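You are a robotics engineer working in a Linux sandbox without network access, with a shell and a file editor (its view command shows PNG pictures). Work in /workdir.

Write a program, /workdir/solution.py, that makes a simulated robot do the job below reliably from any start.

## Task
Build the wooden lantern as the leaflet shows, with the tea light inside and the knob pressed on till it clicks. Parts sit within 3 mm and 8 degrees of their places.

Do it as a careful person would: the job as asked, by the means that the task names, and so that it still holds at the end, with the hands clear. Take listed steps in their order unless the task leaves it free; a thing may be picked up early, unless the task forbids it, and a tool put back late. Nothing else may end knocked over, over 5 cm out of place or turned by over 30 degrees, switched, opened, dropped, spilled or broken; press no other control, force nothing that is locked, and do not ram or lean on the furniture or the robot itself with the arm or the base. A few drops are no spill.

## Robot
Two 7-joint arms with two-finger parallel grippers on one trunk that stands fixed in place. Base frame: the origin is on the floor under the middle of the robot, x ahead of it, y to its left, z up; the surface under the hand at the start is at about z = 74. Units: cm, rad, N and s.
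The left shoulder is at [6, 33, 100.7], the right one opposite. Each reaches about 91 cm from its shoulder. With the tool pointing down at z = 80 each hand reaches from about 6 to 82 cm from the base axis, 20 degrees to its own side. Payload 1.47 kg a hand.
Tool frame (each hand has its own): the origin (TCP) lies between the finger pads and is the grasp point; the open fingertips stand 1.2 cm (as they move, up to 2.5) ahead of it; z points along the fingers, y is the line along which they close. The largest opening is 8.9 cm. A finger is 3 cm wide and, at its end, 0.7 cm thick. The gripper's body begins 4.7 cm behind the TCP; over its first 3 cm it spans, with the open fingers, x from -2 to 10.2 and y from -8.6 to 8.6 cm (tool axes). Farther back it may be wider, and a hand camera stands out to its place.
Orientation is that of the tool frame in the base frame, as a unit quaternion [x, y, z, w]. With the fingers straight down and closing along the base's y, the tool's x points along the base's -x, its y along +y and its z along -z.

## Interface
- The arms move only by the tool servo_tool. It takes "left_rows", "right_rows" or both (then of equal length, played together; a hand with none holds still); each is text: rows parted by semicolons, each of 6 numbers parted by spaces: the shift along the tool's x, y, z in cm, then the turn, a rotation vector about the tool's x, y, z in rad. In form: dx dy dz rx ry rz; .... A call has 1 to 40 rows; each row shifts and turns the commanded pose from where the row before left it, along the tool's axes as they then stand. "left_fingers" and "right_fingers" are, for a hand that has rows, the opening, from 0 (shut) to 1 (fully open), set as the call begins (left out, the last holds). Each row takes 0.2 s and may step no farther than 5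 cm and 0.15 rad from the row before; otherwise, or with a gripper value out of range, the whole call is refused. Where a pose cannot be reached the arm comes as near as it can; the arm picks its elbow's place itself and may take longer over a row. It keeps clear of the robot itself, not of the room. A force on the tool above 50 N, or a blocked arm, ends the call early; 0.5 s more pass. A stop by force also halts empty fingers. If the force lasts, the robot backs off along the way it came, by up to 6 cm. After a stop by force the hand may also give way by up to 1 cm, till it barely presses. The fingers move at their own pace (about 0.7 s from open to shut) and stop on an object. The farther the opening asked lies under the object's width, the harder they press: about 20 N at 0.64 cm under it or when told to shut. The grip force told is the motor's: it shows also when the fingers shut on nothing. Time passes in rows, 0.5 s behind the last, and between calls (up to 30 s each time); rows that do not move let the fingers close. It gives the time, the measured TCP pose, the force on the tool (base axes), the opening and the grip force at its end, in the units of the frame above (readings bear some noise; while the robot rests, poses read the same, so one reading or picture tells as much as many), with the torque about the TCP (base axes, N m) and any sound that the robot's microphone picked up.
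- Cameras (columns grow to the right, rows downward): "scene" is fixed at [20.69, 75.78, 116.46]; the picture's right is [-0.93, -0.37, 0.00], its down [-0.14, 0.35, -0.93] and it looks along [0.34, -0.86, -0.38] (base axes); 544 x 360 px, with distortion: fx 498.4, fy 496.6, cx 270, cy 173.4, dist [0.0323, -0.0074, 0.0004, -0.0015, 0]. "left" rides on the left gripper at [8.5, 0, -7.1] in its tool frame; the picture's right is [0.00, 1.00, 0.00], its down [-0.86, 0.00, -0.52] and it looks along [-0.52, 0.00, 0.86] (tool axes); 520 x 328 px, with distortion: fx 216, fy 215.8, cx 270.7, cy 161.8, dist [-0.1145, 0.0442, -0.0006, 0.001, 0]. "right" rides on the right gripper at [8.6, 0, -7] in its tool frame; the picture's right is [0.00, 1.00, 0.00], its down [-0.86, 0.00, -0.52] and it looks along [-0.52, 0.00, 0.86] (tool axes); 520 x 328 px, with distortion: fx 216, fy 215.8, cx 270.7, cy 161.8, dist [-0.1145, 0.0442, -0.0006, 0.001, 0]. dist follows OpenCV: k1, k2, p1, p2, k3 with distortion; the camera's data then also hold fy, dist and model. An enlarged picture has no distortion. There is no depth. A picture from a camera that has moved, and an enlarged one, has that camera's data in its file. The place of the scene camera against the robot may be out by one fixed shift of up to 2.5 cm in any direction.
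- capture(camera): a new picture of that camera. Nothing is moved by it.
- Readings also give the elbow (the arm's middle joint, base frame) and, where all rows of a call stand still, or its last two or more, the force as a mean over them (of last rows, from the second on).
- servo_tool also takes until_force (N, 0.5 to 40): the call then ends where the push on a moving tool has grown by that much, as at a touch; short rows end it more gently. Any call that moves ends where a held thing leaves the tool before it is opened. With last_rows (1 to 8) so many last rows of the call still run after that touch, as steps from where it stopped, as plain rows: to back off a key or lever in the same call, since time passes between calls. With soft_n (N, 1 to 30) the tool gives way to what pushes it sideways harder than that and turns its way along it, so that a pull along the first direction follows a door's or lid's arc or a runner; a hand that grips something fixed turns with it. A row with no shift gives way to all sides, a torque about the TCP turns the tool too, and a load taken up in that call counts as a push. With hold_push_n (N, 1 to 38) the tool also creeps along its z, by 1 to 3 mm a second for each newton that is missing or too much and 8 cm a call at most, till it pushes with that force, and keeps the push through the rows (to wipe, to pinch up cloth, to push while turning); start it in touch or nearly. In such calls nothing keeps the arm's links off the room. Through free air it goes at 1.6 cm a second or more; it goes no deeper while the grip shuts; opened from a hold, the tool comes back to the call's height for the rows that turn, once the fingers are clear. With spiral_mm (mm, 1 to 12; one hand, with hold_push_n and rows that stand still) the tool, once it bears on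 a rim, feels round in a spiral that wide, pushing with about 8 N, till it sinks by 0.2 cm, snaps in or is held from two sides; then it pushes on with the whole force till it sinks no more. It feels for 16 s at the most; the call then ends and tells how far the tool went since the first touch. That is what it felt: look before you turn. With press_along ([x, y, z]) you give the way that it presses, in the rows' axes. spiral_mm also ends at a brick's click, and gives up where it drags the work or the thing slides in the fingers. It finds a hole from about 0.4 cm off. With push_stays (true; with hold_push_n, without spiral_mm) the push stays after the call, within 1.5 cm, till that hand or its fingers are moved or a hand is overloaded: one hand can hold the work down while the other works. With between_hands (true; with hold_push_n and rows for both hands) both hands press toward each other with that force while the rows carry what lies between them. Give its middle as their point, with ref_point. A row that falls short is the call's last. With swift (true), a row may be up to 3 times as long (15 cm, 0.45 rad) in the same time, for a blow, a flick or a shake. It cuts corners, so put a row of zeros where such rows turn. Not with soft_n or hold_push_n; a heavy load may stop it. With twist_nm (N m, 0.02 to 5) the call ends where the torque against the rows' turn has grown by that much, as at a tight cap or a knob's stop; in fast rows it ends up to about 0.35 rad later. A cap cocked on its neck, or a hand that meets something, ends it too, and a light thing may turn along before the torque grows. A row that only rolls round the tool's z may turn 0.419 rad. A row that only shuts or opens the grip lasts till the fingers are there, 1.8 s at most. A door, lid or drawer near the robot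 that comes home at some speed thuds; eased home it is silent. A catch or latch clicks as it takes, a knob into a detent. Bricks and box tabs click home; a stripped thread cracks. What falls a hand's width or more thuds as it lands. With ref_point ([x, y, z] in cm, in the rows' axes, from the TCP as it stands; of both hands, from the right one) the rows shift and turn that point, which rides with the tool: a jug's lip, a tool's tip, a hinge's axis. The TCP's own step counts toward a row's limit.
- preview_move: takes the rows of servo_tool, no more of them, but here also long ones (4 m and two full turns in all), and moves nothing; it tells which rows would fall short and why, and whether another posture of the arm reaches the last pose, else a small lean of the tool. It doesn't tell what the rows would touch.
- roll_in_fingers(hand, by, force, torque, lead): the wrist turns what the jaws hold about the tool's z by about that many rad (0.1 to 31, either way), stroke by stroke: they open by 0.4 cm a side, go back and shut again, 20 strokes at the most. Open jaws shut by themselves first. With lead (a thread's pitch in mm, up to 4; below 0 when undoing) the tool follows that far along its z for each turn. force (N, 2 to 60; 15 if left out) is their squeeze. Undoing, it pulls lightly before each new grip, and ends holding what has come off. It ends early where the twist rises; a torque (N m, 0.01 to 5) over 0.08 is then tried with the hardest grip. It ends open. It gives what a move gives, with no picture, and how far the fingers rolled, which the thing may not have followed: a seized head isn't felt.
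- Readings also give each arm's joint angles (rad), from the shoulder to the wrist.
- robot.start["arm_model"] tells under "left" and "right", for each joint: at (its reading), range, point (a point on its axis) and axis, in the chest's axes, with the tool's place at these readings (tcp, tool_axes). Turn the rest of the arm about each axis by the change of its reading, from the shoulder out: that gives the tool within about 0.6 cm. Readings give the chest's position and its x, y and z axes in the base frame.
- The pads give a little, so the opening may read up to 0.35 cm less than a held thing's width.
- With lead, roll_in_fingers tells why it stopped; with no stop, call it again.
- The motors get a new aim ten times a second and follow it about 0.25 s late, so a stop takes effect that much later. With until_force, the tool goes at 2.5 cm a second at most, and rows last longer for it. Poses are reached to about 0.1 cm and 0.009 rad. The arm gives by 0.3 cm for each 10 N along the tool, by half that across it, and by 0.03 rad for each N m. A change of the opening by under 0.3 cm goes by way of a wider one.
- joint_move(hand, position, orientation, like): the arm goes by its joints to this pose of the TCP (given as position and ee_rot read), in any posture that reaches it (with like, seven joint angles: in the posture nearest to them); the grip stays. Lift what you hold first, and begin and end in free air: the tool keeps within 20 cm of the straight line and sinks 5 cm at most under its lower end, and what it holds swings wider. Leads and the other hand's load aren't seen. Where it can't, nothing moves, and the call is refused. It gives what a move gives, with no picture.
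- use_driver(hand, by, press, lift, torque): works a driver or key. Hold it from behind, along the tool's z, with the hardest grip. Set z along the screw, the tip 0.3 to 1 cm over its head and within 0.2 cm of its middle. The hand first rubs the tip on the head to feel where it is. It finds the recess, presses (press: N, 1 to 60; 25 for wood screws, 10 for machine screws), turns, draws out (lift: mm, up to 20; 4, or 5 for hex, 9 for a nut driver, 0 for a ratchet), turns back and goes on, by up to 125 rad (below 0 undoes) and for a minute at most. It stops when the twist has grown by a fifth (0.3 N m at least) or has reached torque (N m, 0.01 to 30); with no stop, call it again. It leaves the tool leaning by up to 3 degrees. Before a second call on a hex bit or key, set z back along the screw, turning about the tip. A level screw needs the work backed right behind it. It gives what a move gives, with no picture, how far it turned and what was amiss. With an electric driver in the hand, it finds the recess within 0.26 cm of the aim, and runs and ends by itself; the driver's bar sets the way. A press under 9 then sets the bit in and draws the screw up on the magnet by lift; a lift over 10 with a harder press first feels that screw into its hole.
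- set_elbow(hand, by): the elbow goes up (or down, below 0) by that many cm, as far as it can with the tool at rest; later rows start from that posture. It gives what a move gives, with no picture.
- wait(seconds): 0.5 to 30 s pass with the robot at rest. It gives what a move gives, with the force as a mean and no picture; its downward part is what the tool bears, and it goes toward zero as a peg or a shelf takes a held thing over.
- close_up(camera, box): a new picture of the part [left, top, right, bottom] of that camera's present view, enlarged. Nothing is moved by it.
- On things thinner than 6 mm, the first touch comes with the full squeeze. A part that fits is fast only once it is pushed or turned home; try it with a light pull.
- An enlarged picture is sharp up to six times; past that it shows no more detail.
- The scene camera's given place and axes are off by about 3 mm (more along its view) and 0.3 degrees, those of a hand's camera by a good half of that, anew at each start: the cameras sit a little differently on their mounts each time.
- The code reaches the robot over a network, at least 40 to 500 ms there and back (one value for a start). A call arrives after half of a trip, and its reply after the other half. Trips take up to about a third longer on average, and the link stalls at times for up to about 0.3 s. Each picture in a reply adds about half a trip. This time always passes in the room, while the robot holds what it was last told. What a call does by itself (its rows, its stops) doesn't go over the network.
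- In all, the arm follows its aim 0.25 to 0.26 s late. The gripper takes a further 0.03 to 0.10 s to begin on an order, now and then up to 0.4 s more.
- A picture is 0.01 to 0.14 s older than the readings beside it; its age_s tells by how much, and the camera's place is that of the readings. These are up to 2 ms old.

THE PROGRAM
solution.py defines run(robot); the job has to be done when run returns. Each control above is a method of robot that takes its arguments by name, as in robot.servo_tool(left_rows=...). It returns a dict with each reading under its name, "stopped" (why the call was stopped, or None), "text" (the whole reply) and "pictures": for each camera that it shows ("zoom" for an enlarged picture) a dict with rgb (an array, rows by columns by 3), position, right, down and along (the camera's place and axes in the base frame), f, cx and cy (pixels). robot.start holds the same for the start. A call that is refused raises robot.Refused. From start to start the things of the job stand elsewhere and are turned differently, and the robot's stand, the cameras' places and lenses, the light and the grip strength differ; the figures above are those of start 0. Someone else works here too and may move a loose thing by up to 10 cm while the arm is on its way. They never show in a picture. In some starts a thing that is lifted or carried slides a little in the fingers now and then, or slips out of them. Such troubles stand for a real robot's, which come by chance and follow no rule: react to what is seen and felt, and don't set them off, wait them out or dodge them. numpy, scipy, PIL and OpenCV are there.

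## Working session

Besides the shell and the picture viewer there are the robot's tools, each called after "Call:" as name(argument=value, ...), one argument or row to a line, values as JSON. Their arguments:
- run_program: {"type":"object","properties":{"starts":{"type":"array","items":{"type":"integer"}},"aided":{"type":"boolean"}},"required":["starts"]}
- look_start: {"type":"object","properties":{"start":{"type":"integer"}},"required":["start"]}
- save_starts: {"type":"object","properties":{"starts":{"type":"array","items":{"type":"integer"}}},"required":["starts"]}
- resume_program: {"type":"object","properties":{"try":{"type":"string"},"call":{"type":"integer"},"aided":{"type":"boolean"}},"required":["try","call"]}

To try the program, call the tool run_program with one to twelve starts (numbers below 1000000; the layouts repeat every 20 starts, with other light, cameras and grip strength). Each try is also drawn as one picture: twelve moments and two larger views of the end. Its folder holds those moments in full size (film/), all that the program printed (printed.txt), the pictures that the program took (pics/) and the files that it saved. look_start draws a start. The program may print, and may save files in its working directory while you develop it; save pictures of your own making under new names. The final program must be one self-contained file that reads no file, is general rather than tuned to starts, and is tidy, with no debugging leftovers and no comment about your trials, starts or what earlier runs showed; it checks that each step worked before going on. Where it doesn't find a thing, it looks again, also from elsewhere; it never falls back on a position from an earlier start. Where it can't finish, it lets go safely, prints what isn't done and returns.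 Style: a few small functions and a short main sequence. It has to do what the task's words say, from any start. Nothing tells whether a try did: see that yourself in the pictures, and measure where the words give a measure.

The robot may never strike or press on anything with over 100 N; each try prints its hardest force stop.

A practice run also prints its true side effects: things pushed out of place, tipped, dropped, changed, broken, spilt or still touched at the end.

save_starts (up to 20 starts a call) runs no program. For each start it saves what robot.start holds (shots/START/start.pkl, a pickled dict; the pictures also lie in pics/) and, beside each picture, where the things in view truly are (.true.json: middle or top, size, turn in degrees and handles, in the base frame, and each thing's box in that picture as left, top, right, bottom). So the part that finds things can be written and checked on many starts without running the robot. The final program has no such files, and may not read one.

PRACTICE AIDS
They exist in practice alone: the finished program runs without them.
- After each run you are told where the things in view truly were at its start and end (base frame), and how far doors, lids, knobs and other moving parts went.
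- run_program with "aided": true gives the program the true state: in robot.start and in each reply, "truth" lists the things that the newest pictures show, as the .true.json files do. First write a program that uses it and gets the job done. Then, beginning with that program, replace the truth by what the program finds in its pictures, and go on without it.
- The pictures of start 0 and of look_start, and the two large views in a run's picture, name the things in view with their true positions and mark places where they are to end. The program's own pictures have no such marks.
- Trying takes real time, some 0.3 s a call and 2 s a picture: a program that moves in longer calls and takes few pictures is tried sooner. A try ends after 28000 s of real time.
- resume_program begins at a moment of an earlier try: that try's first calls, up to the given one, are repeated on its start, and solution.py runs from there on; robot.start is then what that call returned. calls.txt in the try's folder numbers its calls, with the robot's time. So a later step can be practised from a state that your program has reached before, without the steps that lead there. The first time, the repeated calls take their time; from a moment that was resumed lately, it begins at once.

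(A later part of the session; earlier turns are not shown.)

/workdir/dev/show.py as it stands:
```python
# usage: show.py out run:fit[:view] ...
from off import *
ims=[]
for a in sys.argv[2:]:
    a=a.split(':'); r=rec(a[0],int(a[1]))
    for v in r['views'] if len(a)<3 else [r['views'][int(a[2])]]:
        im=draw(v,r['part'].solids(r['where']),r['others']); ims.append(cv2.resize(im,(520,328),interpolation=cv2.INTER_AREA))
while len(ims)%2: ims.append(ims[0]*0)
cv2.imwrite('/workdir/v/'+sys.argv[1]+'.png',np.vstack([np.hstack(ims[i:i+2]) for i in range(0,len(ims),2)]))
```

```bash
cd /workdir; cat src/5_plan.py src/6_build.py
```

```text
# ---------------------------------------------------------------- choosing grasps

# A pinch is a frame in the part, closed along its y; sides shift the pads across it. Turn is the step of the part's
# symmetry, floor the lowest that the fingers may reach on the upright part, entry how deep the part goes into its
# seat, releases are the heights over the seat at which it may be let go, and press is the force that seats it.
Pinch = collections.namedtuple('Pinch', 'frame width cost')
Handling = collections.namedtuple('Handling', 'pinches turn floor entry press sides releases', defaults=[(0,), (0,)])
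HANDLING = {
    'tea light': Handling([Pinch(pose((0, 0, 1.35)), 3.8, 0)], 20, 0.95, RECESS, 2),
    'post': Handling([Pinch(pose((0, 0, z)), 1.8, cost) for z, cost in ((8.9, 0), (7.1, 6), (5.2, 12))],
                     90, 0, TENON, 7, (0, -0.8, 0.8)),
    'panel': Handling([Pinch(pose((0, 0, 9.15)), 0.4, 0)]
                      + [Pinch(pose((x, 0, z)), 0.4, 10) for x in (-2.6, 2.6) for z in (1.2, 5.2, 9.15)]
                      + [Pinch(pose((0, 0, z)) @ spin(90), 7.3, cost)
                         for z, cost in ((9.2, 8), (7.4, 9), (5.2, 12), (1.5, 15))],
                      180, 0, POST, 3, (0, -0.8, 0.8), (0, 3, 4.5)),
    'frame': Handling([Pinch(pose((0, y, 0.6)), 3.0, 0) for y in (-4.3, 4.3)]
                      + [Pinch(pose((0, 4.8, 0.6)) @ spin(90, 0), FRAME, 20)], 90, 0.18, TENON, 7),
    'roof': Handling([Pinch(pose((0, 0, 4.55)), 3.0, 0)]
                     + [Pinch(pose((0, 5.2, 1.4)) @ spin(turn, 0), 1.35, 40) for turn in (90, -90)], 90, 3.8, EAVE, 4),
    'knob': Handling([Pinch(pose((0, 0, 1.4)), 2.48, 0)], 20, 0.25, 1.0, 32),
}
# The attitudes in which a part may be set down. From a slanting one it sinks flat as the fingers leave.
UPRIGHT, LYING, SLANTING = np.eye(4), [spin(90, 1), spin(-90, 1)], spin(45, 0)
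RESTS = {'tea light': [UPRIGHT, spin(180, 1)] + LYING, 'knob': [UPRIGHT, spin(180, 1)] + LYING, 'post': LYING,
         'panel': [spin(90, 0), spin(-90, 0)] + [SLANTING @ spin(angle, 1) for angle in range(0, 360, 90)],
         'frame': [UPRIGHT, SLANTING], 'roof': [UPRIGHT, SLANTING]}
SPARE, DEPTH, STEEPEST = 2.0, 1.3, 0.42
REGRIP, SINKING, SHOVING, DEAREST = 25, 90, 230, 600
PADS = np.array(list(itertools.product(np.linspace(-1.8, 1.8, 15), (-1, 1), np.linspace(-4.5, 0, 16))))
SHOVE = Pinch(None, 0, 0)
Target = collections.namedtuple('Target', 'cost pose floor seat')
Plan = collections.namedtuple('Plan', 'cost arm pinch grasp source target')
Choice = collections.namedtuple('Choice', 'cost ways')


def symmetries(part):
    """Turns after which the part is as before."""
    ends = (0, 180) if part.kind in REVERSIBLE else (0,)
    return [part.tipped(spin(yaw) @ spin(end, 1)) for end in ends for yaw in range(0, 360, HANDLING[part.kind].turn)]


def slants(where):
    return abs(where[2, :3]).max() < 0.9


def backward(tool):
    """The way out from a grasp that keeps the part between the open fingers, for 1 cm of height."""
    way = (0, 0, 1) - tool[2, 1] * tool[:3, 1]
    return way / way[2]


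def kept_above(floor, where, grasp, width):
    """The grasp, drawn back as far as the fingers need to stay above the floor with the part at that pose."""
    tool = where @ grasp
    lowest = tool[2] @ (0, 0, fingertip(width), 1) - abs(tool[2, :2]) @ (1.55, width / 2 + 0.75)
    return shifted(grasp, max(floor - lowest, 0) * backward(tool) @ where[:3, :3])


def looseness(pinch, grasp):
    """Cost of a grasp whose pads cover the pinch only with their rim."""
    x, _, z = (pinch.frame[:3, 3] - grasp[:3, 3]) @ grasp[:3, :3]
    outside = max(abs(x) - 1.55, z - fingertip(pinch.width))
    return 25 * max(outside + 0.5, 0) ** 2 + 1000 * (outside > 0.12)


def awkwardness(arm, tool):
    """Cost of a tool pose for its lean, and for the strain on the arm there and on the way out."""
    lean, posture = np.degrees(np.arccos(min(-tool[2, 2], 1))), arm.posture(tool)
    return (lean / 20 + (lean / 25) ** 2 + 15 * abs(tool[2, 1]) + abs(posture.roll) / 90
            + 1000 * (posture.length > 64.2) + arm.strain(tool) + arm.strain(shifted(tool, 8 * backward(tool))))


def blindness(tool):
    """Cost of a tool pose at a seat for its camera looking over the base rather than down on it."""
    return 40 * max((tool @ CAMERA)[2, 2] + 0.55, 0)


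def nearness(tool, opening, corners):
    """How near the corners come to the hand."""
    return distances(apply(inv(tool), corners), gripper(opening)).min()


def crowding(arm, tool, width, obstacles, own):
    """Cost of how near the hand comes to other things, and its palm to the part's own points, on the way to a pose."""
    opening = min(width + SPARE, OPEN)
    points, way = arm.body(tool, opening), backward(tool)
    ahead = (points - tool[:3, 3]) @ tool[:3, 2]
    shut = apply(tool, [(1.55 * x, y * width / 2, fingertip(width)) for x, y in CORNERS])
    between = np.concatenate([apply(tool, PADS * (1, max(width / 2 + gap, 0), 1) + (0, 0, fingertip(width)))
                              for gap in (-0.3, 0.2, 0.45, 0.7)])
    tips, corners = np.r_[points[ahead > -1], shut], np.concatenate([s.points for s in obstacles])
    body = distances(points[ahead <= -1], obstacles).min()
    gaps = [distances(tips, obstacles).min(), distances(tips + way, obstacles).min(), body, body,
            distances(points + 5 * way, obstacles).min(), nearness(tool, opening, np.r_[corners, corners - 2 * way]),
            distances(apply(inv(tool), np.r_[own, own - 4 * way]), gripper(opening)[6:]).min()]
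    cost = np.maximum((0, 0.8, 0.6, 2, 2, 0.35, 0.7) - np.array(gaps), 0) ** 2 @ (3000, 30, 500, 8, 10, 1200, 400)
    straddles = distances(between, [s for s in obstacles if s.colour not in ('', 'wood')]).min() < -0.05
    return cost + 500 * straddles + 300 * (headroom(points + 4 * way, obstacles, 0) > 0)


def cheapest(options, complete, limit):
    """The option that costs least once it is completed, or None. Completing never lowers an option's cost."""
    best = None
    for option in sorted(options, key=lambda option: option.cost):
        if option.cost < limit and (option := complete(option, limit)) and option.cost < limit:
            best, limit = option, option.cost
    return best


class Planner:
    """Weighs the ways to bring one part to its seat, as things stand."""

    def __init__(self, bench, part, seat):
        self.bench, self.part, self.handling = bench, part, HANDLING[part.kind]
        self.obstacles, self.skin, self.known = bench.around(part), skin(part.shape, 1.0), {}
        self.seats = []
        for yaw, short in itertools.product(range(0, 360, self.handling.turn), self.handling.releases):
            where = raised(bench.lantern.pose @ seat @ spin(yaw), short)
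            self.seats.append(Target(3 * short, where, where[2, 3] + self.handling.floor, seat @ spin(yaw)))

    def risk(self, way, where):
        """Cost of crowding, and of having failed before, with the part at that pose."""
        tool = where @ way.grasp
        key = (way.arm, way.pinch.width, tool.round(2).tobytes())
            failed = [T for arm, T in self.part.failures if arm is way.arm]
            apart = [norm(screw(inv(T) @ tool) / (3, 3, 3, 0.4, 0.4, 0.4)) for T in failed]
            self.known[key] = (crowding(way.arm, tool, way.pinch.width, self.obstacles, apply(where, self.skin))
                               + 80 * np.exp(-np.square(apart)).sum())

    def at_source(self, way, limit):
        return way._replace(cost=way.cost + self.risk(way, way.source))

    def holds(self, where, pinches, sides):
        """For each grasp, the ways to take the part with it from where it lies."""
        floor = max(self.part.points(where)[:, 2].min(), TABLE)
        sources = [where @ T for T in symmetries(self.part)]
        for arm, pinch, lean, side in itertools.product(self.bench.arms, pinches, np.arange(-180, 180, 7.5), sides):
            plain = pinch.frame @ pointing_down((0, 0, 0), 0, lean) @ pose((side, 0, DEPTH - fingertip(pinch.width)))
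            grasps = [(T, kept_above(floor, T, plain, pinch.width)) for T in sources if (T @ plain)[2, 2] < -STEEPEST]
            cost = pinch.cost + 8 * abs(side) + 3 * (arm is not self.bench.arm)
            ways = [Plan(cost + awkwardness(arm, T @ grasp), arm, pinch, grasp, T, None)
                    for T, grasp in grasps if looseness(pinch, grasp) < 100]
            if ways:
                yield Choice(min(way.cost for way in ways), ways)

    def easiest(self, where, targets, pinches, sides=(0,), onward=lambda target: 0):
        """The plan that costs least, all told, to bring the part from that pose to one of the targets."""
        def at_target(way, limit):
            tool = way.target.pose @ way.grasp
            cost = way.cost + awkwardness(way.arm, tool) + blindness(tool) * (way.target.seat is not None)
            cost += self.risk(way, way.target.pose) if cost < limit else 0
            return way._replace(cost=cost + (onward(way.target) if cost < limit else 0))

        def complete(choice, limit):
            ends = [t for t in targets if (t.pose @ choice.ways[0].grasp)[2, 2] < -STEEPEST]
            way = ends and cheapest(choice.ways, self.at_source, limit - min(t.cost for t in ends))
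            grasps = [(t, kept_above(t.floor, t.pose, way.grasp, way.pinch.width)) for t in ends if way]
            return cheapest([way._replace(cost=way.cost + t.cost + looseness(way.pinch, grasp), grasp=grasp, target=t)
                             for t, grasp in grasps], at_target, limit)

        return cheapest(self.holds(where, pinches, sides), complete, DEAREST)

    def direct(self, where, pinches, sides=(0,)):
        """The easiest plan straight to the seat. A round part goes in better once it has been stood upright."""
        tilt = np.degrees(np.arccos(np.clip(where[2, 2], -1, 1))) * (self.part.kind in ROUND)
        return self.easiest(where, [t._replace(cost=t.cost + tilt) for t in self.seats], pinches, sides)

    def free_places(self):
        """Places on the board with room around them, some way apart."""
        things = self.obstacles + [square('', [(5.8, 0), (5.8, 18)]).moved(self.bench.lantern.pose)]
        spots = apply(self.bench.board, list(itertools.product(range(-10, 11, 2), range(-31, 32, 2), [0])))
        low, high = (np.min([s.distance(spots + (0, 0, z)) for s in things if s.high[2] > spots[0, 2] + z], axis=0)
                     for z in (0.5, 5))
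        room, places = 2 * np.minimum(low, 8) + np.minimum(high, 14), []
        while len(places) < 7 and room.max() > 0:
            places.append(pose(spots[room.argmax()]))
            room[norm(spots - spots[room.argmax()], axis=1) < 9] = 0
        return places

    def rests(self):
        """Targets on the board from which the part could be taken anew."""
        kind, targets = self.part.kind, []
        for place, yaw, attitude in itertools.product(self.free_places(), range(0, 360, 45), RESTS[kind]):
            turn, gap = spin(yaw) @ attitude, 0.7 if kind in ('panel', 'knob') else 0.15
            where = place @ pose((*-self.part.middle(turn)[:2], gap - self.part.points(turn)[:, 2].min())) @ turn
            if distances(apply(raised(where, 0.7 - gap), self.skin), self.obstacles).min() > 0.6:
                floor = place[2, 3] + 0.1 + self.handling.floor * (attitude is UPRIGHT)
                targets.append(Target(REGRIP * (1 + self.part.moves) + SINKING * slants(turn), where, floor, None))
        return targets

    def detour(self):
        """The easiest plan to set the part down, counting what is then left to do."""
        outlook = {}

        def onward(rest):
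            if slants(rest.pose):
                return 0
            where = raised(rest.pose, self.bench.board[2, 3] - self.part.points(rest.pose)[:, 2].min())
            key = np.r_[self.part.middle(where), where[:3, 2]].round(1).tobytes()
            if key not in outlook:
                outlook[key] = self.direct(where, [pinch for pinch in self.handling.pinches if pinch.cost < 9])
            return outlook[key].cost if outlook[key] else SHOVING - 50

        return self.easiest(self.part.pose, self.rests(), self.handling.pinches, self.handling.sides, onward)

    def refuge(self, way):
        """The pose in which the part is best set down on the board, held as it is."""
        ends = [t._replace(cost=t.cost + awkwardness(way.arm, t.pose @ way.grasp))
                for t in self.rests() if (t.pose @ way.grasp)[2, 2] < -STEEPEST]
        best = cheapest(ends, lambda t, limit: t._replace(cost=t.cost + self.risk(way, t.pose)), DEAREST)
        return best.pose if best else way.source

    def ways_out(self):
        """Shifts along the bench that take the part into nothing, the most promising first."""
        points, ends = apply(self.part.pose, self.skin), []
        things = [s for s in self.obstacles if s.high[2] > points[:, 2].min() + 0.4]
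        for yaw, length in itertools.product(range(0, 360, 15), (5, 10)):
            shift = (self.bench.board @ spin(yaw))[:3, 0] * length
            gaps = [distances(points + share * shift, things).min() for share in np.linspace(0, 1, 7)]
            beyond = np.maximum(abs(apply(inv(self.bench.board), self.part.middle() + shift)[:2]) - (11, 32), 0).sum()
            if min(gaps) > min(gaps[0], 0) - 0.3:
                ends.append(Target(length + 2 * beyond - 3 * gaps[-1], shifted(self.part.pose, shift), 0, None))
        return sorted(ends, key=lambda end: end.cost)[:10]

    def pushers(self, end):
        """Ways to set the fingers down behind the part so that they take it along to that end."""
        where, shift = self.part.pose, (end.pose - self.part.pose)[:3, 3]
        points, ahead = apply(where, self.skin) - self.part.middle(), shift / norm(shift)
        for aside, yaw, lean in itertools.product((0, -1.5, 1.5), range(0, 360, 90), (0, 20, -20)):
            spot = self.part.middle() + ahead * ((points @ ahead).min() - 2.6) + aside * np.cross(ahead, (0, 0, 1))
            tool = pointing_down((*spot[:2], TABLE), np.degrees(np.arctan2(ahead[1], ahead[0])) + yaw, lean)
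            tool = shifted(tool, -fingertip(SPARE) * tool[:3, 2])
            sweep = np.array([apply(tool, hand_skin(SPARE)) + share * shift for share in np.linspace(0, 1, 6)])
            height = headroom(sweep.reshape(-1, 3), self.obstacles, 0.05)
            if distances(sweep[0] + (0, 0, height + 0.1) + 2 * ahead, self.part.solids()).min() < 0:
                tool = raised(tool, height)
                for arm in self.bench.arms:
                    cost = end.cost + 4 * abs(aside) + awkwardness(arm, tool) + awkwardness(arm, shifted(tool, shift))
                    yield Plan(SHOVING + cost, arm, SHOVE, inv(where) @ tool, where, end)

    def shove(self):
        """The easiest plan to push the part to where it can be gripped."""
        def at_both_ends(way, limit):
            return way._replace(cost=way.cost + self.risk(way, way.source) + self.risk(way, way.target.pose))

        def gripped(way, limit):
            ways = [w for choice in self.holds(way.target.pose, self.handling.pinches, (0,)) for w in choice.ways]
            grip = cheapest(ways, self.at_source, SHOVING)
            return way._replace(cost=way.cost + (grip.cost if grip else SHOVING) / 2)

        pushes = [cheapest(self.pushers(end), at_both_ends, DEAREST) for end in self.ways_out()]
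        return cheapest(filter(None, pushes), gripped, DEAREST)

    def plan(self, budget):
        """The easiest thing to do next."""
        best = self.direct(self.part.pose, self.handling.pinches, self.handling.sides)
        for other, least in ((self.detour, REGRIP + 30), (self.shove, SHOVING)):
            if least < min(budget, best.cost if best else budget):
                best = min(filter(None, (best, other())), key=lambda way: way.cost, default=None)
        if not best or best.cost > budget:
            raise Stuck(f'the {self.part.kind} is hard to take where it lies')
        return best


# ---------------------------------------------------------------- taking and seating

IN_HAND = (0.15, 0.1, 0.15, 0.004, 0.03, 0.004)
SLIDES = list(itertools.product((0, 0.8, 1.6), (0, 10, -10, 20, -20)))
BUDGETS = (50, 200, 350, DEAREST, DEAREST)
NUDGES = [(0, 0), (0.09, 0.09), (-0.09, -0.09), (0, 0), (-0.15, 0.18), (0.15, -0.18), (0.2, 0.27), (-0.2, -0.27)]


def height_over(bench, part, seat):
    """How high the part stands over its seat; None where it is not in line with it."""
    offset = inv(bench.lantern.pose @ seat) @ part.pose
    x, y, height = part.middle(offset) - part.centre
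    upright = abs(offset[2, 2]) if part.kind in REVERSIBLE else offset[2, 2]
    leaning = upright < np.cos(np.radians(2.5 if part.kind == 'post' else 7))
    aside = max(abs(x) / 2, abs(y), 4.5 * abs(offset[1, 0])) if part.kind == 'panel' else np.hypot(x, y)
    return None if leaning or aside > 0.4 else height


def take(bench, part, way):
    """Look once more at the part from just above it, and grip it.

    Where that look disagrees twice with the same closer examination, the part is taken to be hidden from there.
    """
    arm, width, part.pose, goal = way.arm, way.pinch.width, way.source, way.source @ way.grasp
    above = part.points()[:, 2].max() + 4.3 - goal[2, 3]
    arm.travel(shifted(goal, above * backward(goal)), bench.around(), min(width + SPARE, OPEN))
    where, score = fit([arm.view(framing(part))], part, part.pose, FLAT, bench.around(part))
    if score > 0.5:
        part.pose, goal = where, where @ way.grasp
    elif norm(part.middle() - part.doubted_at) > 0.5:
        part.doubted_at = part.middle()
        raise Trouble(f'the {part.kind} is not where it was')
    touched = arm.move(goal, 0.5, until_force=5)
    if norm((arm.pose - goal)[:3, 3]) > (0.25 if touched else 0.8):
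        raise Trouble(f'the hand met something on its way to the {part.kind}')
    arm.settle(goal, (0, 0, 0), (0.08, 0.08, 0.06))
    arm.grip(max(width - 1.3, 0))
    if abs(arm.opening - width) > min(0.35, 0.6 * width):
        raise Trouble(f'the fingers did not close on the {part.kind}')
    arm.load, arm.held, arm.width = part, inv(way.grasp), arm.opening


def lift(arm):
    """Draw the load up gently; one that does not come is left as it was."""
    start, kind = arm.aim, arm.load.kind
    if arm.move(shifted(start, 2 * backward(start)), 0.3, until_force=12):
        arm.move(start, 0.3)
        arm.load = None
        raise Trouble(f'the {kind} is caught')


def take_aim(bench, arm):
    """Measure how the load sits in the fingers and where the lantern stands; step back if the load hides it."""
    part, lantern, pads = arm.load, bench.lantern, arm.pose @ pose((0, 0, 1.2))
    views, best = [arm.view(np.r_[framing(part, 1.5), framing(lantern)])], 0.45
    found = None
    for sunk, turn in SLIDES:
        guess = raised(pads @ spin(turn, 1) @ inv(pads) @ part.pose, -sunk)
        where, score = fit(views, part, guess, IN_HAND, bench.around(part), pads)
        if score > best:
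            found, best = where, score + 0.08
        if best > 0.85:
            break
    if found is None:
        raise Trouble(f'the {part.kind} is not in the fingers as it was')
    part.pose, arm.held = found, inv(arm.pose) @ found
    where, score = fit(views, lantern, lantern.pose, FLAT, bench.around(lantern))
    if score > 0.5:
        lantern.pose = where if views[0].covers(views[0].project(lantern.middle())) else lantern.pose
        return
    hover = inv(lantern.pose) @ arm.aim
    arm.travel(shifted(arm.aim, (*-5 * arm.aim[:2, 0], 3)), bench.around(part))
    if not refit_lantern(bench, [arm.view(framing(lantern, 2))]):
        raise Trouble('the lantern is not as it was')
    arm.travel(lantern.pose @ hover, bench.around(part))


def dip(arm, goal, entry):
    """Go down into the mouth of a seat. A post, whose hole is tight, goes round in small circles on the way."""
    if arm.load.kind == 'post':
        circles = [shifted(goal, (0.13 * np.cos(k), 0.13 * np.sin(k), entry + 0.1 - 0.05 * k)) for k in range(1, 14)]
        arm.play(circles + [raised(goal, entry - 0.6), raised(goal, entry - 0.7)], until_force=12)
    else:
        arm.move(raised(goal, max(entry - 0.9, 0)), 0.1, until_force=5)


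def enter(bench, arm, seat):
    """Feel the load into the mouth of its seat. Gives the tool's pose for the load being home."""
    kind, entry = arm.load.kind, HANDLING[arm.load.kind].entry
    arm.travel(raised(bench.lantern.pose @ seat @ inv(arm.held), entry + 1.8), bench.around(arm.load))
    for x, y in NUDGES:
        take_aim(bench, arm)
        goal = bench.lantern.pose @ seat @ pose((0 if kind == 'panel' else x, y, 0)) @ inv(arm.held)
        arm.move(raised(goal, entry + 1), 0.6, until_force=6)
        if not arm.settle(raised(goal, entry + 0.25), arm.held[:3, 3], (0.05, 0.05, 0.2)):
            dip(arm, goal, entry)
        if arm.pose[2, 3] - goal[2, 3] < entry - 0.35:
            return goal
        arm.glide(arm.line(raised(goal, entry + 1.8), 0.6))
    raise Trouble(f'the {kind} does not go into its seat')


def lower(arm, goal):
    """Go down to a pose, and on after a light touch."""
    for _ in range(4):
        if not arm.move(goal, 0.4, until_force=8):
            return


def press_home(arm, goal):
    """Push the load down until it bears on its seat; the knob, until it clicks."""
    if arm.aim[2, 3] - goal[2, 3] > 0.5:
        lower(arm, raised(goal, 0.3))
    for depth in np.arange(0.4, 3, 0.3):
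        stopped = arm.move(raised(goal, -depth), 0.12, until_force=35)
        if stopped or arm.read('wrist_force')[2] > HANDLING[arm.load.kind].press or 'snap' in arm.heard:
            break
    arm.move(raised(goal, arm.pose[2, 3] - goal[2, 3]), 0.3)


def straighten(arm, home):
    """Set a post upright that leans in its hole."""
    foot, axis = arm.load.pose[:3, 3], arm.load.pose[:3, 2]
    if arm.load.kind == 'post' and norm(foot - home[:3, 3]) < 0.8 and axis[2] > 0.95:
        arm.move(pose(foot, np.cross(axis, (0, 0, 1))) @ pose(-foot) @ arm.aim, 0.2, until_force=6)


def seat_load(bench, arm, target):
    """Bring the load into its seat. One that is in the seat's mouth already is only pushed on."""
    home = bench.lantern.pose @ target.seat
    straighten(arm, home)
    height, short = height_over(bench, arm.load, target.seat), target.pose[2, 3] - home[2, 3]
    if height is not None and height < HANDLING[arm.load.kind].entry - 0.2:
        goal = raised(arm.aim, -height)
    else:
        lift(arm)
        goal = enter(bench, arm, target.seat)
    if short > 1:
        lower(arm, raised(goal, short))
    else:
        press_home(arm, goal)


def set_down(bench, arm, where):
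    goal = where @ inv(arm.held)
    arm.travel(raised(goal, 2), bench.around(arm.load))
    arm.move(raised(goal, -0.6), 0.2, until_force=4)


def put_back(bench, arm, where):
    """Set the load down where it was; failing that, lower it until it bears on something."""
    for _ in range(2):
        with contextlib.suppress(Trouble, arm.robot.Refused):
            return arm.load and set_down(bench, arm, where)
    if arm.load:
        arm.move(raised(arm.aim, TABLE - arm.load.points()[:, 2].min()), 0.4, until_force=4)


def let_go(arm):
    """Open the fingers, and draw them back."""
    arm.load = None
    arm.grip(min(arm.opening + 1.2, OPEN))
    arm.glide(arm.line(arm.within_reach(shifted(arm.aim, 5 * backward(arm.aim))), 1.0))


def shove(bench, arm, way):
    """Set the fingertips down behind a part, and push it along."""
    start, shift = way.source @ way.grasp, (way.target.pose - way.source)[:3, 3]
    arm.travel(shifted(start, 4 * backward(start)), bench.around(), SPARE)
    arm.move(raised(start, -0.1), 0.3, until_force=2)
    arm.move(shifted(arm.aim, shift * (1 + 0.8 / norm(shift))), 0.4, until_force=6)
    arm.move(shifted(arm.aim, -0.5 * shift / norm(shift)), 0.3)


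def transfer(planner, way):
    """Carry out a plan. If it fails, note at which end, and put down a part that is still in the fingers."""
    bench, part = planner.bench, planner.part
    arm, lay_on_lantern = bench.use(way.arm), bench.on_lantern(part)
    try:
        if way.pinch is SHOVE:
            shove(bench, arm, way)
            part.pose = way.target.pose
            part.failures.append((arm, way.source @ way.grasp))
            return
        take(bench, part, way)
        way = way._replace(source=part.pose)
        if way.target.seat is None:
            lift(arm)
            set_down(bench, arm, way.target.pose)
            part.moves += 1
        else:
            seat_load(bench, arm, way.target)
            part.pose = bench.lantern.pose @ way.target.seat
    except (Trouble, arm.robot.Refused):
        part.failures.append((arm, (way.target.pose if arm.load else way.source) @ way.grasp))
        if arm.load:
            put_back(bench, arm, planner.refuge(way) if lay_on_lantern else way.source)
        raise
    finally:
        let_go(arm)


# ---------------------------------------------------------------- the job

def make_room(bench, seat):
    """Set the knob aside while it is easy to reach, if the lantern is going to stand in the way of it."""
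    knob = next(part for part in bench.parts if part.kind == 'knob')
    for _ in range(4):
        try:
            locate(bench, knob)
            planner = Planner(bench, knob, seat)
            way = norm(knob.middle() - bench.lantern.middle()) < 14 and planner.detour()
            if not way:
                return
            transfer(planner, way)
        except (Trouble, bench.robot.Refused) as trouble:
            print('Trying again:', trouble)


def is_home(bench, part, seat):
    height = height_over(bench, part, seat)
    return height is not None and height < 0.25 and (part.kind != 'knob' or any('snap' in a.heard for a in bench.arms))


def bring_home(bench, part, seat):
    """Work on a part until it is seen in its seat. Tells whether that came about."""
    for attempt in range(10):
        try:
            locate(bench, part)
            if is_home(bench, part, seat):
                return True
            if attempt or part.put_off:
                bench.upset = True
                locate(bench, bench.lantern)
            planner = Planner(bench, part, seat)
            transfer(planner, planner.plan(max(BUDGETS[part.put_off], 350 * bench.on_lantern(part))))
        except Stuck as trouble:
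            print('Putting off:', trouble)
            break
        except (Trouble, bench.robot.Refused) as trouble:
            print('Trying again:', trouble)
    return False


def install(bench, kind, seats):
    """Fill one of the seats with a part of that kind. One that is hard to take waits, as does the seat it lies by."""
    def appeal(seat):
        where = bench.lantern.pose @ seat
        room = min([distances(apply(p.pose, skin(p.shape)), part.solids(where)).min() for p in others] + [3])
        return room + 10 * (norm(part.middle() - part.middle(where)) < 3)

    part, *others = sorted((p for p in bench.parts if p.kind == kind),
                           key=lambda p: (p.put_off, not bench.on_lantern(p), p.pose[0, 3]))
    if part.put_off == len(BUDGETS):
        raise Trouble(f'the {kind} could not be put in')
    seat = max(seats, key=appeal)
    if bring_home(bench, part, seat):
        bench.fasten(part, seat)
    else:
        part.put_off += 1


def go_over(bench):
    """After a mishap, once nothing lies on the lantern, count each post or panel that has left its seat as loose."""
    if bench.upset and not any(map(bench.on_lantern, bench.parts)) and all(p.kind != 'frame' for p in bench.built):
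        bench.upset = False
        for part in [p for p in bench.built if p.kind in ('post', 'panel')]:
            seat = bench.loosen(part)
            with contextlib.suppress(Trouble, bench.robot.Refused):
                if examine(bench, part) and is_home(bench, part, seat):
                    bench.fasten(part, seat)


def steps(lantern):
    """The leaflet's steps: the seats on the base for each kind of part, with the far ones first."""
    def far_first(seats):
        return sorted(seats, key=lambda T: -norm((lantern.pose @ T)[:2, 3] - (0, 33)))

    deck = BASE_TOP + POST
    return {'tea light': [pose((0, 0, BASE_TOP - RECESS))],
            'post': far_first(pose((x, y, BASE_TOP)) for x, y in HOLES),
            'panel': far_first(spin(yaw) @ pose((0, PITCH, BASE_TOP)) for yaw in range(0, 360, 90)),
            'frame': [pose((0, 0, deck))],
            'roof': [pose((0, 0, deck + FRAME - EAVE))],
            'knob': [pose((0, 0, deck + FRAME - EAVE + BLOCK))]}


def build(bench):
    """Work on the first of the leaflet's steps that has a free seat, until there is none."""
    leaflet = steps(bench.lantern)
    make_room(bench, leaflet['knob'][0])
    for _ in range(50):
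        free = [(kind, T) for kind in leaflet for T in leaflet[kind] if all(T is not U for U in bench.built.values())]
        if not free:
            return
        install(bench, free[0][0], [T for kind, T in free if kind == free[0][0]])
        go_over(bench)
    raise Trouble('the parts do not stay in their seats')


def run(robot):
    bench = Bench(robot)
    try:
        prepare(bench)
        build(bench)
        print('The lantern is built.')
    except (Trouble, robot.Refused) as trouble:
        left = [part.kind for part in bench.parts if part is not bench.lantern]
        print(f'Not done: {trouble}. Not in place:', ', '.join(left) or 'all parts')
    for arm in bench.arms:
        with contextlib.suppress(Trouble, robot.Refused):
            park(arm, bench.around())
```

```bash
cd /workdir/dev; python3 show.py a 034_start206:41 034_start206:57; grep -n "identify\|PRINT\|SOUND\|plan" ../runs/034_start206/log.txt | cut -c1-220 | tail -50
```

```text
43:[366]   SOUND thud 203 cross/travel/enter
44:[369] PRINT Trying again: the post slipped out of the fingers
46:[396]  fit#34 call 219 identify post l s=0.74 d=[-0.54 -3.85  1.39] [-59.5  77.5  68.2] at [60.55 -3.62 77.59] tilt 90  of 9 first 0.28
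47:[396] identify post near [62.35 -1.59 86.76] s=0.74 at [60.55 -3.62 77.59] z [ 0.14  0.99 -0.  ]  cpu 5
51:[428] plan post r w1.8 cost 92 rest pick [61  0 79] yaw 262 lean -15 [53 28 13 41 66] put [ 68 -30  78] yaw -45 lean -15 [ 60  -1   8  70 141] call 231
54:[461]   SOUND thud 245 cross/travel/set_down
55:[463] PRINT Trying again: the post slipped out of the fingers
57:[484]  fit#40 call 260 identify post r s=0.23 d=[-10.82  20.46  -2.43] [-9.5  2.4 31.2] at [ 70.11 -28.65  75.52] tilt 10  of 24 first 0.14
58:[484] identify post near [ 70.11 -29.52  79.73] s=0.15 at [ 79.4  -48.86  78.4 ] z [0.15 0.61 0.78]  cpu 9
59:[532]  fit#41 call 283 identify post r s=0.32 d=[-0.16 -0.34  1.44] [-155.4  -59.9   14.3] at [ 69.71 -28.1   75.98] tilt 164  of 21 first 0.30
60:[532] identify post near [ 70.  -27.8  74. ] s=0.31 at [ 69.35 -26.08  79.98] z [-0.16  0.53  0.83]  cpu 8
61:[564]  fit#42 call 293 identify post r s=0.27 d=[5.91 0.78 0.89] [ 18.3 -63.5   2.2] at [ 87.83 -49.85  79.86] tilt 66  of 21 first 0.20
62:[564] identify post near [ 78.8 -51.4  74. ] s=0.25 at [ 89.82 -49.1   77.06] z [-0.75 -0.32  0.59]  cpu 8
63:[602]  fit#43 call 304 identify post r s=0.22 d=[ 6.42  4.07 -2.55] [-98.4 -56.9 125.4] at [ 88.66 -49.06  76.12] tilt 84  of 21 first 0.05
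64:[602] identify post near [ 90.8 -48.2  74. ] s=0.15 at [ 82.78 -51.93  78.08] z [-0.65 -0.47  0.59]  cpu 9
65:[641]  fit#44 call 317 identify post r s=0.33 d=[-0.42 -2.87  0.05] [-46.7  53.9 -16. ] at [ 80.77 -61.7   78.4 ] tilt 71  of 24 first 0.10
66:[641] identify post near [ 77.6 -64.2  74. ] s=0.12 at [ 86.11 -56.2   78.49] z [ 0.64 -0.43 -0.64]  cpu 9
67:[641] PRINT Putting off: the post is not to be found
74:[681] plan post l w1.8 cost 3 seat pick [72 23 86] yaw 180 lean -15 [54 -9  3 40 12] put [ 60 -11  87] yaw 180 lean -15 [ 58 -41   9  51  48] call 332
81:[759]  fit#56 call 382 identify post r s=0.27 d=[-11.8   21.77  -1.11] [100.2 114.  -21. ] at [ 69.83 -27.55  78.1 ] tilt 149  of 24 first 0.11
82:[759] identify post near [ 70.11 -29.52  79.73] s=0.16 at [ 79.45 -48.71  78.84] z [0.15 0.57 0.8 ]  cpu 8
83:[805]  fit#57 call 405 identify post r s=0.46 d=[-11.35  21.62  -6.25] [ 31.3 -12.9 133.9] at [ 69.2  -27.27  74.95] tilt 26  of 24 first 0.08
84:[805] identify post near [ 70.4 -28.2  74. ] s=0.46 at [ 69.2  -27.27  74.95] z [ 0.32 -0.31  0.9 ]  cpu 8
85:[824] PRINT Putting off: the post is not to be found
88:[847]  fit#60 call 423 identify post r s=0.27 d=[-0.4   0.42  0.12] [ 3.3  6.8 -2.5] at [ 69.88 -27.82  77.25] tilt 8  of 21 first 0.27
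89:[847] identify post near [ 70.11 -29.52  79.73] s=0.16 at [ 79.51 -48.9   78.36] z [-0.14 -0.6  -0.79]  cpu 8
90:[895]  fit#61 call 446 identify post r s=0.30 d=[-0.11  0.68  1.93] [  99.7 -136.4   18.7] at [ 69.88 -27.23  78.63] tilt 164  of 21 first 0.23
91:[895] identify post near [ 70.  -27.8  74. ] s=0.25 at [ 69.66 -27.27  78.07] z [-0.14  0.5   0.86]  cpu 7
92:[895] PRINT Putting off: the post is not to be found
94:[929]  fit#63 call 460 identify post r s=0.30 d=[-10.07  20.66  -0.05] [ -2.8  18.1 -85.4] at [ 70.07 -28.17  77.85] tilt 17  of 24 first 0.11
95:[929] identify post near [ 70.11 -29.52  79.73] s=0.17 at [ 79.01 -48.72  78.14] z [0.03 0.66 0.75]  cpu 8
96:[977]  fit#64 call 483 identify post r s=0.29 d=[-0.26 -0.11 -1.98] [150.8 -56.7  18. ] at [ 70.04 -28.13  77.6 ] tilt 158  of 18 first 0.14
97:[977] identify post near [ 70.  -27.8  74. ] s=0.28 at [ 69.3  -25.97  79.99] z [-0.15  0.51  0.84]  cpu 6
98:[1006]  fit#65 call 493 identify post r s=0.29 d=[ 8.99  9.12 -4.04] [-114.9   26.8  -80.4] at [ 89.92 -48.98  75.72] tilt 103  of 24 first 0.13
99:[1006] identify post near [ 79.2 -51.   74. ] s=0.28 at [ 89.03 -49.19  77.88] z [-0.73 -0.33  0.6 ]  cpu 9
100:[1046]  fit#66 call 504 identify post r s=0.20 d=[ 4.56  2.8  -1.59] [-30.8  48.6 -31.1] at [ 86.34 -50.08  76.75] tilt 57  of 24 first 0.06
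101:[1046] identify post near [ 90.8 -47.8  74. ] s=0.14 at [ 84.05 -55.13  78.55] z [ 0.98 -0.07 -0.18]  cpu 9
102:[1086]  fit#67 call 517 identify post r s=0.28 d=[-10.01 -22.39  -3.94] [-58.2  77.8 -58.9] at [ 69.27 -72.51  75.34] tilt 91  of 24 first 0.13
103:[1086] identify post near [ 77.6 -64.2  74. ] s=0.25 at [ 81.1  -60.88  79.54] z [ 0.21 -0.73 -0.65]  cpu 10
104:[1086] PRINT Putting off: the post is not to be found
106:[1118]  fit#69 call 531 identify post r s=0.29 d=[-10.39  21.01  -1.85] [ 23.   -5.2 113.9] at [ 69.92 -28.08  76.42] tilt 20  of 24 first 0.08
107:[1118] identify post near [ 70.11 -29.52  79.73] s=0.22 at [ 79.76 -47.78  78.4 ] z [0.19 0.76 0.62]  cpu 9
108:[1166]  fit#70 call 554 identify post r s=0.30 d=[ 0.15 -0.27 -1.4 ] [22.4  6.4 72.1] at [ 70.13 -28.33  77.82] tilt 22  of 21 first 0.13
109:[1166] identify post near [ 70.4 -28.2  74. ] s=0.26 at [ 69.4  -26.13  79.93] z [-0.14  0.52  0.84]  cpu 8
110:[1192]  fit#71 call 563 identify post r s=0.25 d=[-0.49  0.12  2.52] [-2.7  3.6  4.2] at [ 69.29 -27.13  77.11] tilt 4  of 15 first 0.18
111:[1192] identify post near [ 70.8 -11.   74. ] s=0.20 at [ 69.49 -26.54  78.15] z [-0.06  0.71  0.7 ]  cpu 7
112:[1217]  fit#72 call 572 identify post r s=0.45 d=[ 0.98 -3.4  -1.81] [-95.2 -74.5 -28.5] at [49.48  0.91 94.16] tilt 119  of 21 first 0.08
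113:[1217] identify post near [61.2 -2.2 74. ] s=0.43 at [49.34  0.86 94.04] z [ 0.22 -0.85  0.48]  cpu 10
114:[1238] PRINT Putting off: the post is not to be found
116:[1238] PRINT Not done: the post could not be put in. Not in place: panel, panel, panel, panel, post, roof, frame, knob
```

View /workdir/v/a.png

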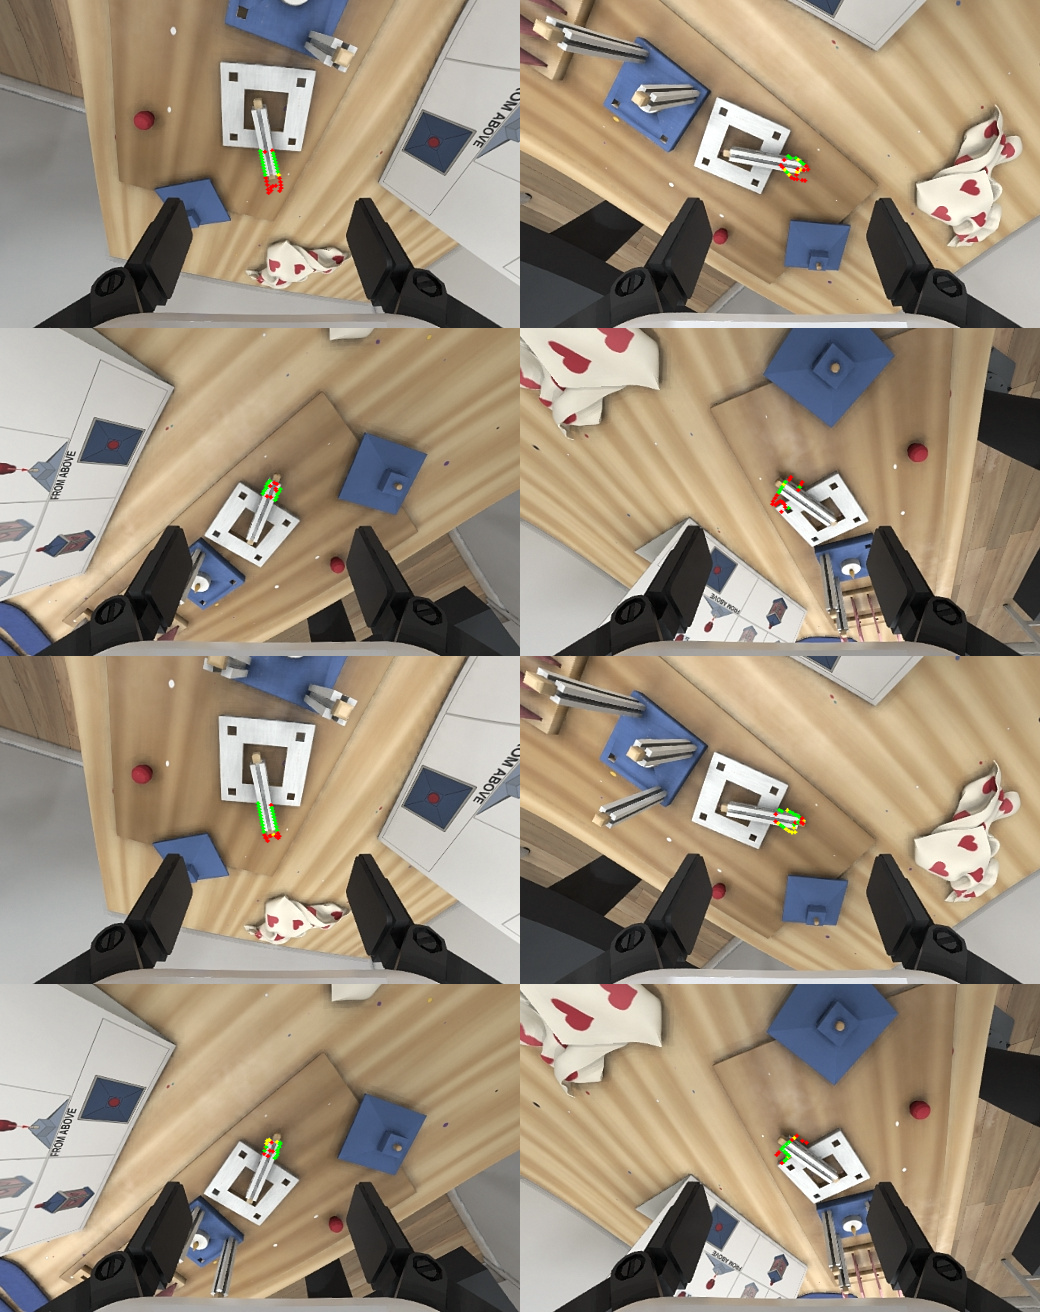

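```bash
cd /workdir/dev; ls -t | head -70 | tr '\n' ' '; grep -l identify *.py; ls ../runs | tr '\n' ' '; grep -c "^.[0-9]*. identify" ../runs/*/log.txt | grep -v ":0" | tr '\n' ' '
```

```text
t50.py solution_029.py e.py wall.py t48.txt t48.py t49.py t47.py off.py t45.py t46.py casts.pkl t44.py t43.py t41.py t42.py ent3.py e44.py exp1.py ent2.py ent.py e43.py t40.py drop.py hook.py e42.py e41.py e40.py t32.py t31.py t30.py obl.pkl t29.py t28.py t27.py t14.py t26.py t25.py t24.py t20.py e9.py t23.py t22.py t21.py t19.py e8.py fn.sh e7.py e6.py e5.py e4.py t18.py t17.py ids.pkl mkid.py e3.py t16.py e2.py e1.py t15.py ed.py t13.py cases.pkl mkcases.py drops.py t12.py t11.py show.py sum.py t10.py drops.py
e41.py
e9.py
hook.py
mkid.py
solution_029.py
sum.py
t17.py
002_start0 003_start0 004_start0 005_start0 007_start14 008_start1 008_start10 008_start16 008_start8 009_start0 009_start11 009_start12 009_start8 010_start8 011_start0 011_start1 011_start11 011_start2 011_start3 011_start5 011_start6 011_start8 012_start12 013_start14 014_start14 015_start14 015_start16 015_start17 015_start2 016_start0 016_start10 016_start13 016_start15 016_start18 016_start19 016_start4 016_start7 016_start8 016_start9 017_start20 017_start21 017_start22 017_start23 017_start24 017_start26 017_start27 017_start35 018_start25 018_start28 018_start29 018_start30 018_start31 018_start34 019_start20 019_start27 020_start14 020_start15 020_start34 020_start35 020_start54 020_start55 021_start40 021_start41 021_start42 021_start43 021_start44 021_start45 021_start46 021_start47 022_start60 022_start63 022_start70 022_start74 022_start75 022_start77 023_start41 023_start43 023_start44 023_start45 023_start48 023_start49 023_start51 023_start52 024_start43 024_start44 024_start45 024_start54 024_start55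 024_start57 025_start49 025_start55 026_start50 026_start53 026_start56 026_start58 026_start59 026_start61 026_start62 026_start64 027_start100 027_start101 027_start102 027_start103 027_start104 027_start105 027_start106 027_start107 027_start108 027_start109 028_start104 028_start20 028_start24 028_start29 029_start110 029_start111 029_start112 029_start113 029_start114 029_start115 029_start116 029_start117 029_start118 029_start119 034_start201 034_start206 034_start230 034_start233 034_start241 034_start248 034_start250 034_start253 034_start255 034_start278 ../runs/015_start14/log.txt:1 ../runs/015_start16/log.txt:1 ../runs/016_start0/log.txt:2 ../runs/016_start15/log.txt:1 ../runs/016_start4/log.txt:1 ../runs/016_start7/log.txt:1 ../runs/016_start8/log.txt:1 ../runs/017_start20/log.txt:15 ../runs/017_start21/log.txt:9 ../runs/017_start22/log.txt:179 ../runs/017_start23/log.txt:91 ../runs/017_start24/log.txt:10 ../runs/017_start26/log.txt:18 ../runs/017_start27/log.txt:5 ../runs/017_start35/log.txt:6 ../runs/018_start25/log.txt:2 ../runs/018_start29/log.txt:2 ../runs/018_start30/log.txt:1 ../runs/018_start31/log.txt:1 ../runs/018_start34/log.txt:1 ../runs/019_start20/log.txt:2 ../runs/019_start27/log.txt:2 ../runs/020_start14/log.txt:11 ../runs/020_start34/log.txt:1 ../runs/020_start54/log.txt:2 ../runs/020_start55/log.txt:1 ../runs/021_start40/log.txt:6 ../runs/021_start41/log.txt:3 ../runs/021_start42/log.txt:3 ../runs/021_start43/log.txt:9 ../runs/021_start44/log.txt:2 ../runs/021_start45/log.txt:9 ../runs/021_start46/log.txt:4 ../runs/021_start47/log.txt:4 ../runs/022_start70/log.txt:2 ../runs/023_start41/log.txt:4 ../runs/023_start43/log.txt:70 ../runs/023_start44/log.txt:53 ../runs/023_start45/log.txt:27 ../runs/023_start48/log.txt:2 ../runs/023_start49/log.txt:4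 ../runs/023_start51/log.txt:7 ../runs/023_start52/log.txt:5 ../runs/024_start43/log.txt:7 ../runs/024_start44/log.txt:2 ../runs/024_start45/log.txt:1 ../runs/024_start54/log.txt:3 ../runs/024_start55/log.txt:4 ../runs/024_start57/log.txt:4 ../runs/026_start50/log.txt:5 ../runs/026_start53/log.txt:5 ../runs/026_start56/log.txt:4 ../runs/026_start58/log.txt:4 ../runs/026_start59/log.txt:3 ../runs/026_start61/log.txt:2 ../runs/026_start62/log.txt:4 ../runs/026_start64/log.txt:5 ../runs/028_start20/log.txt:20 ../runs/028_start24/log.txt:6 ../runs/034_start206/log.txt:19 ../runs/034_start230/log.txt:2 ../runs/034_start248/log.txt:3 ../runs/034_start250/log.txt:1 
```

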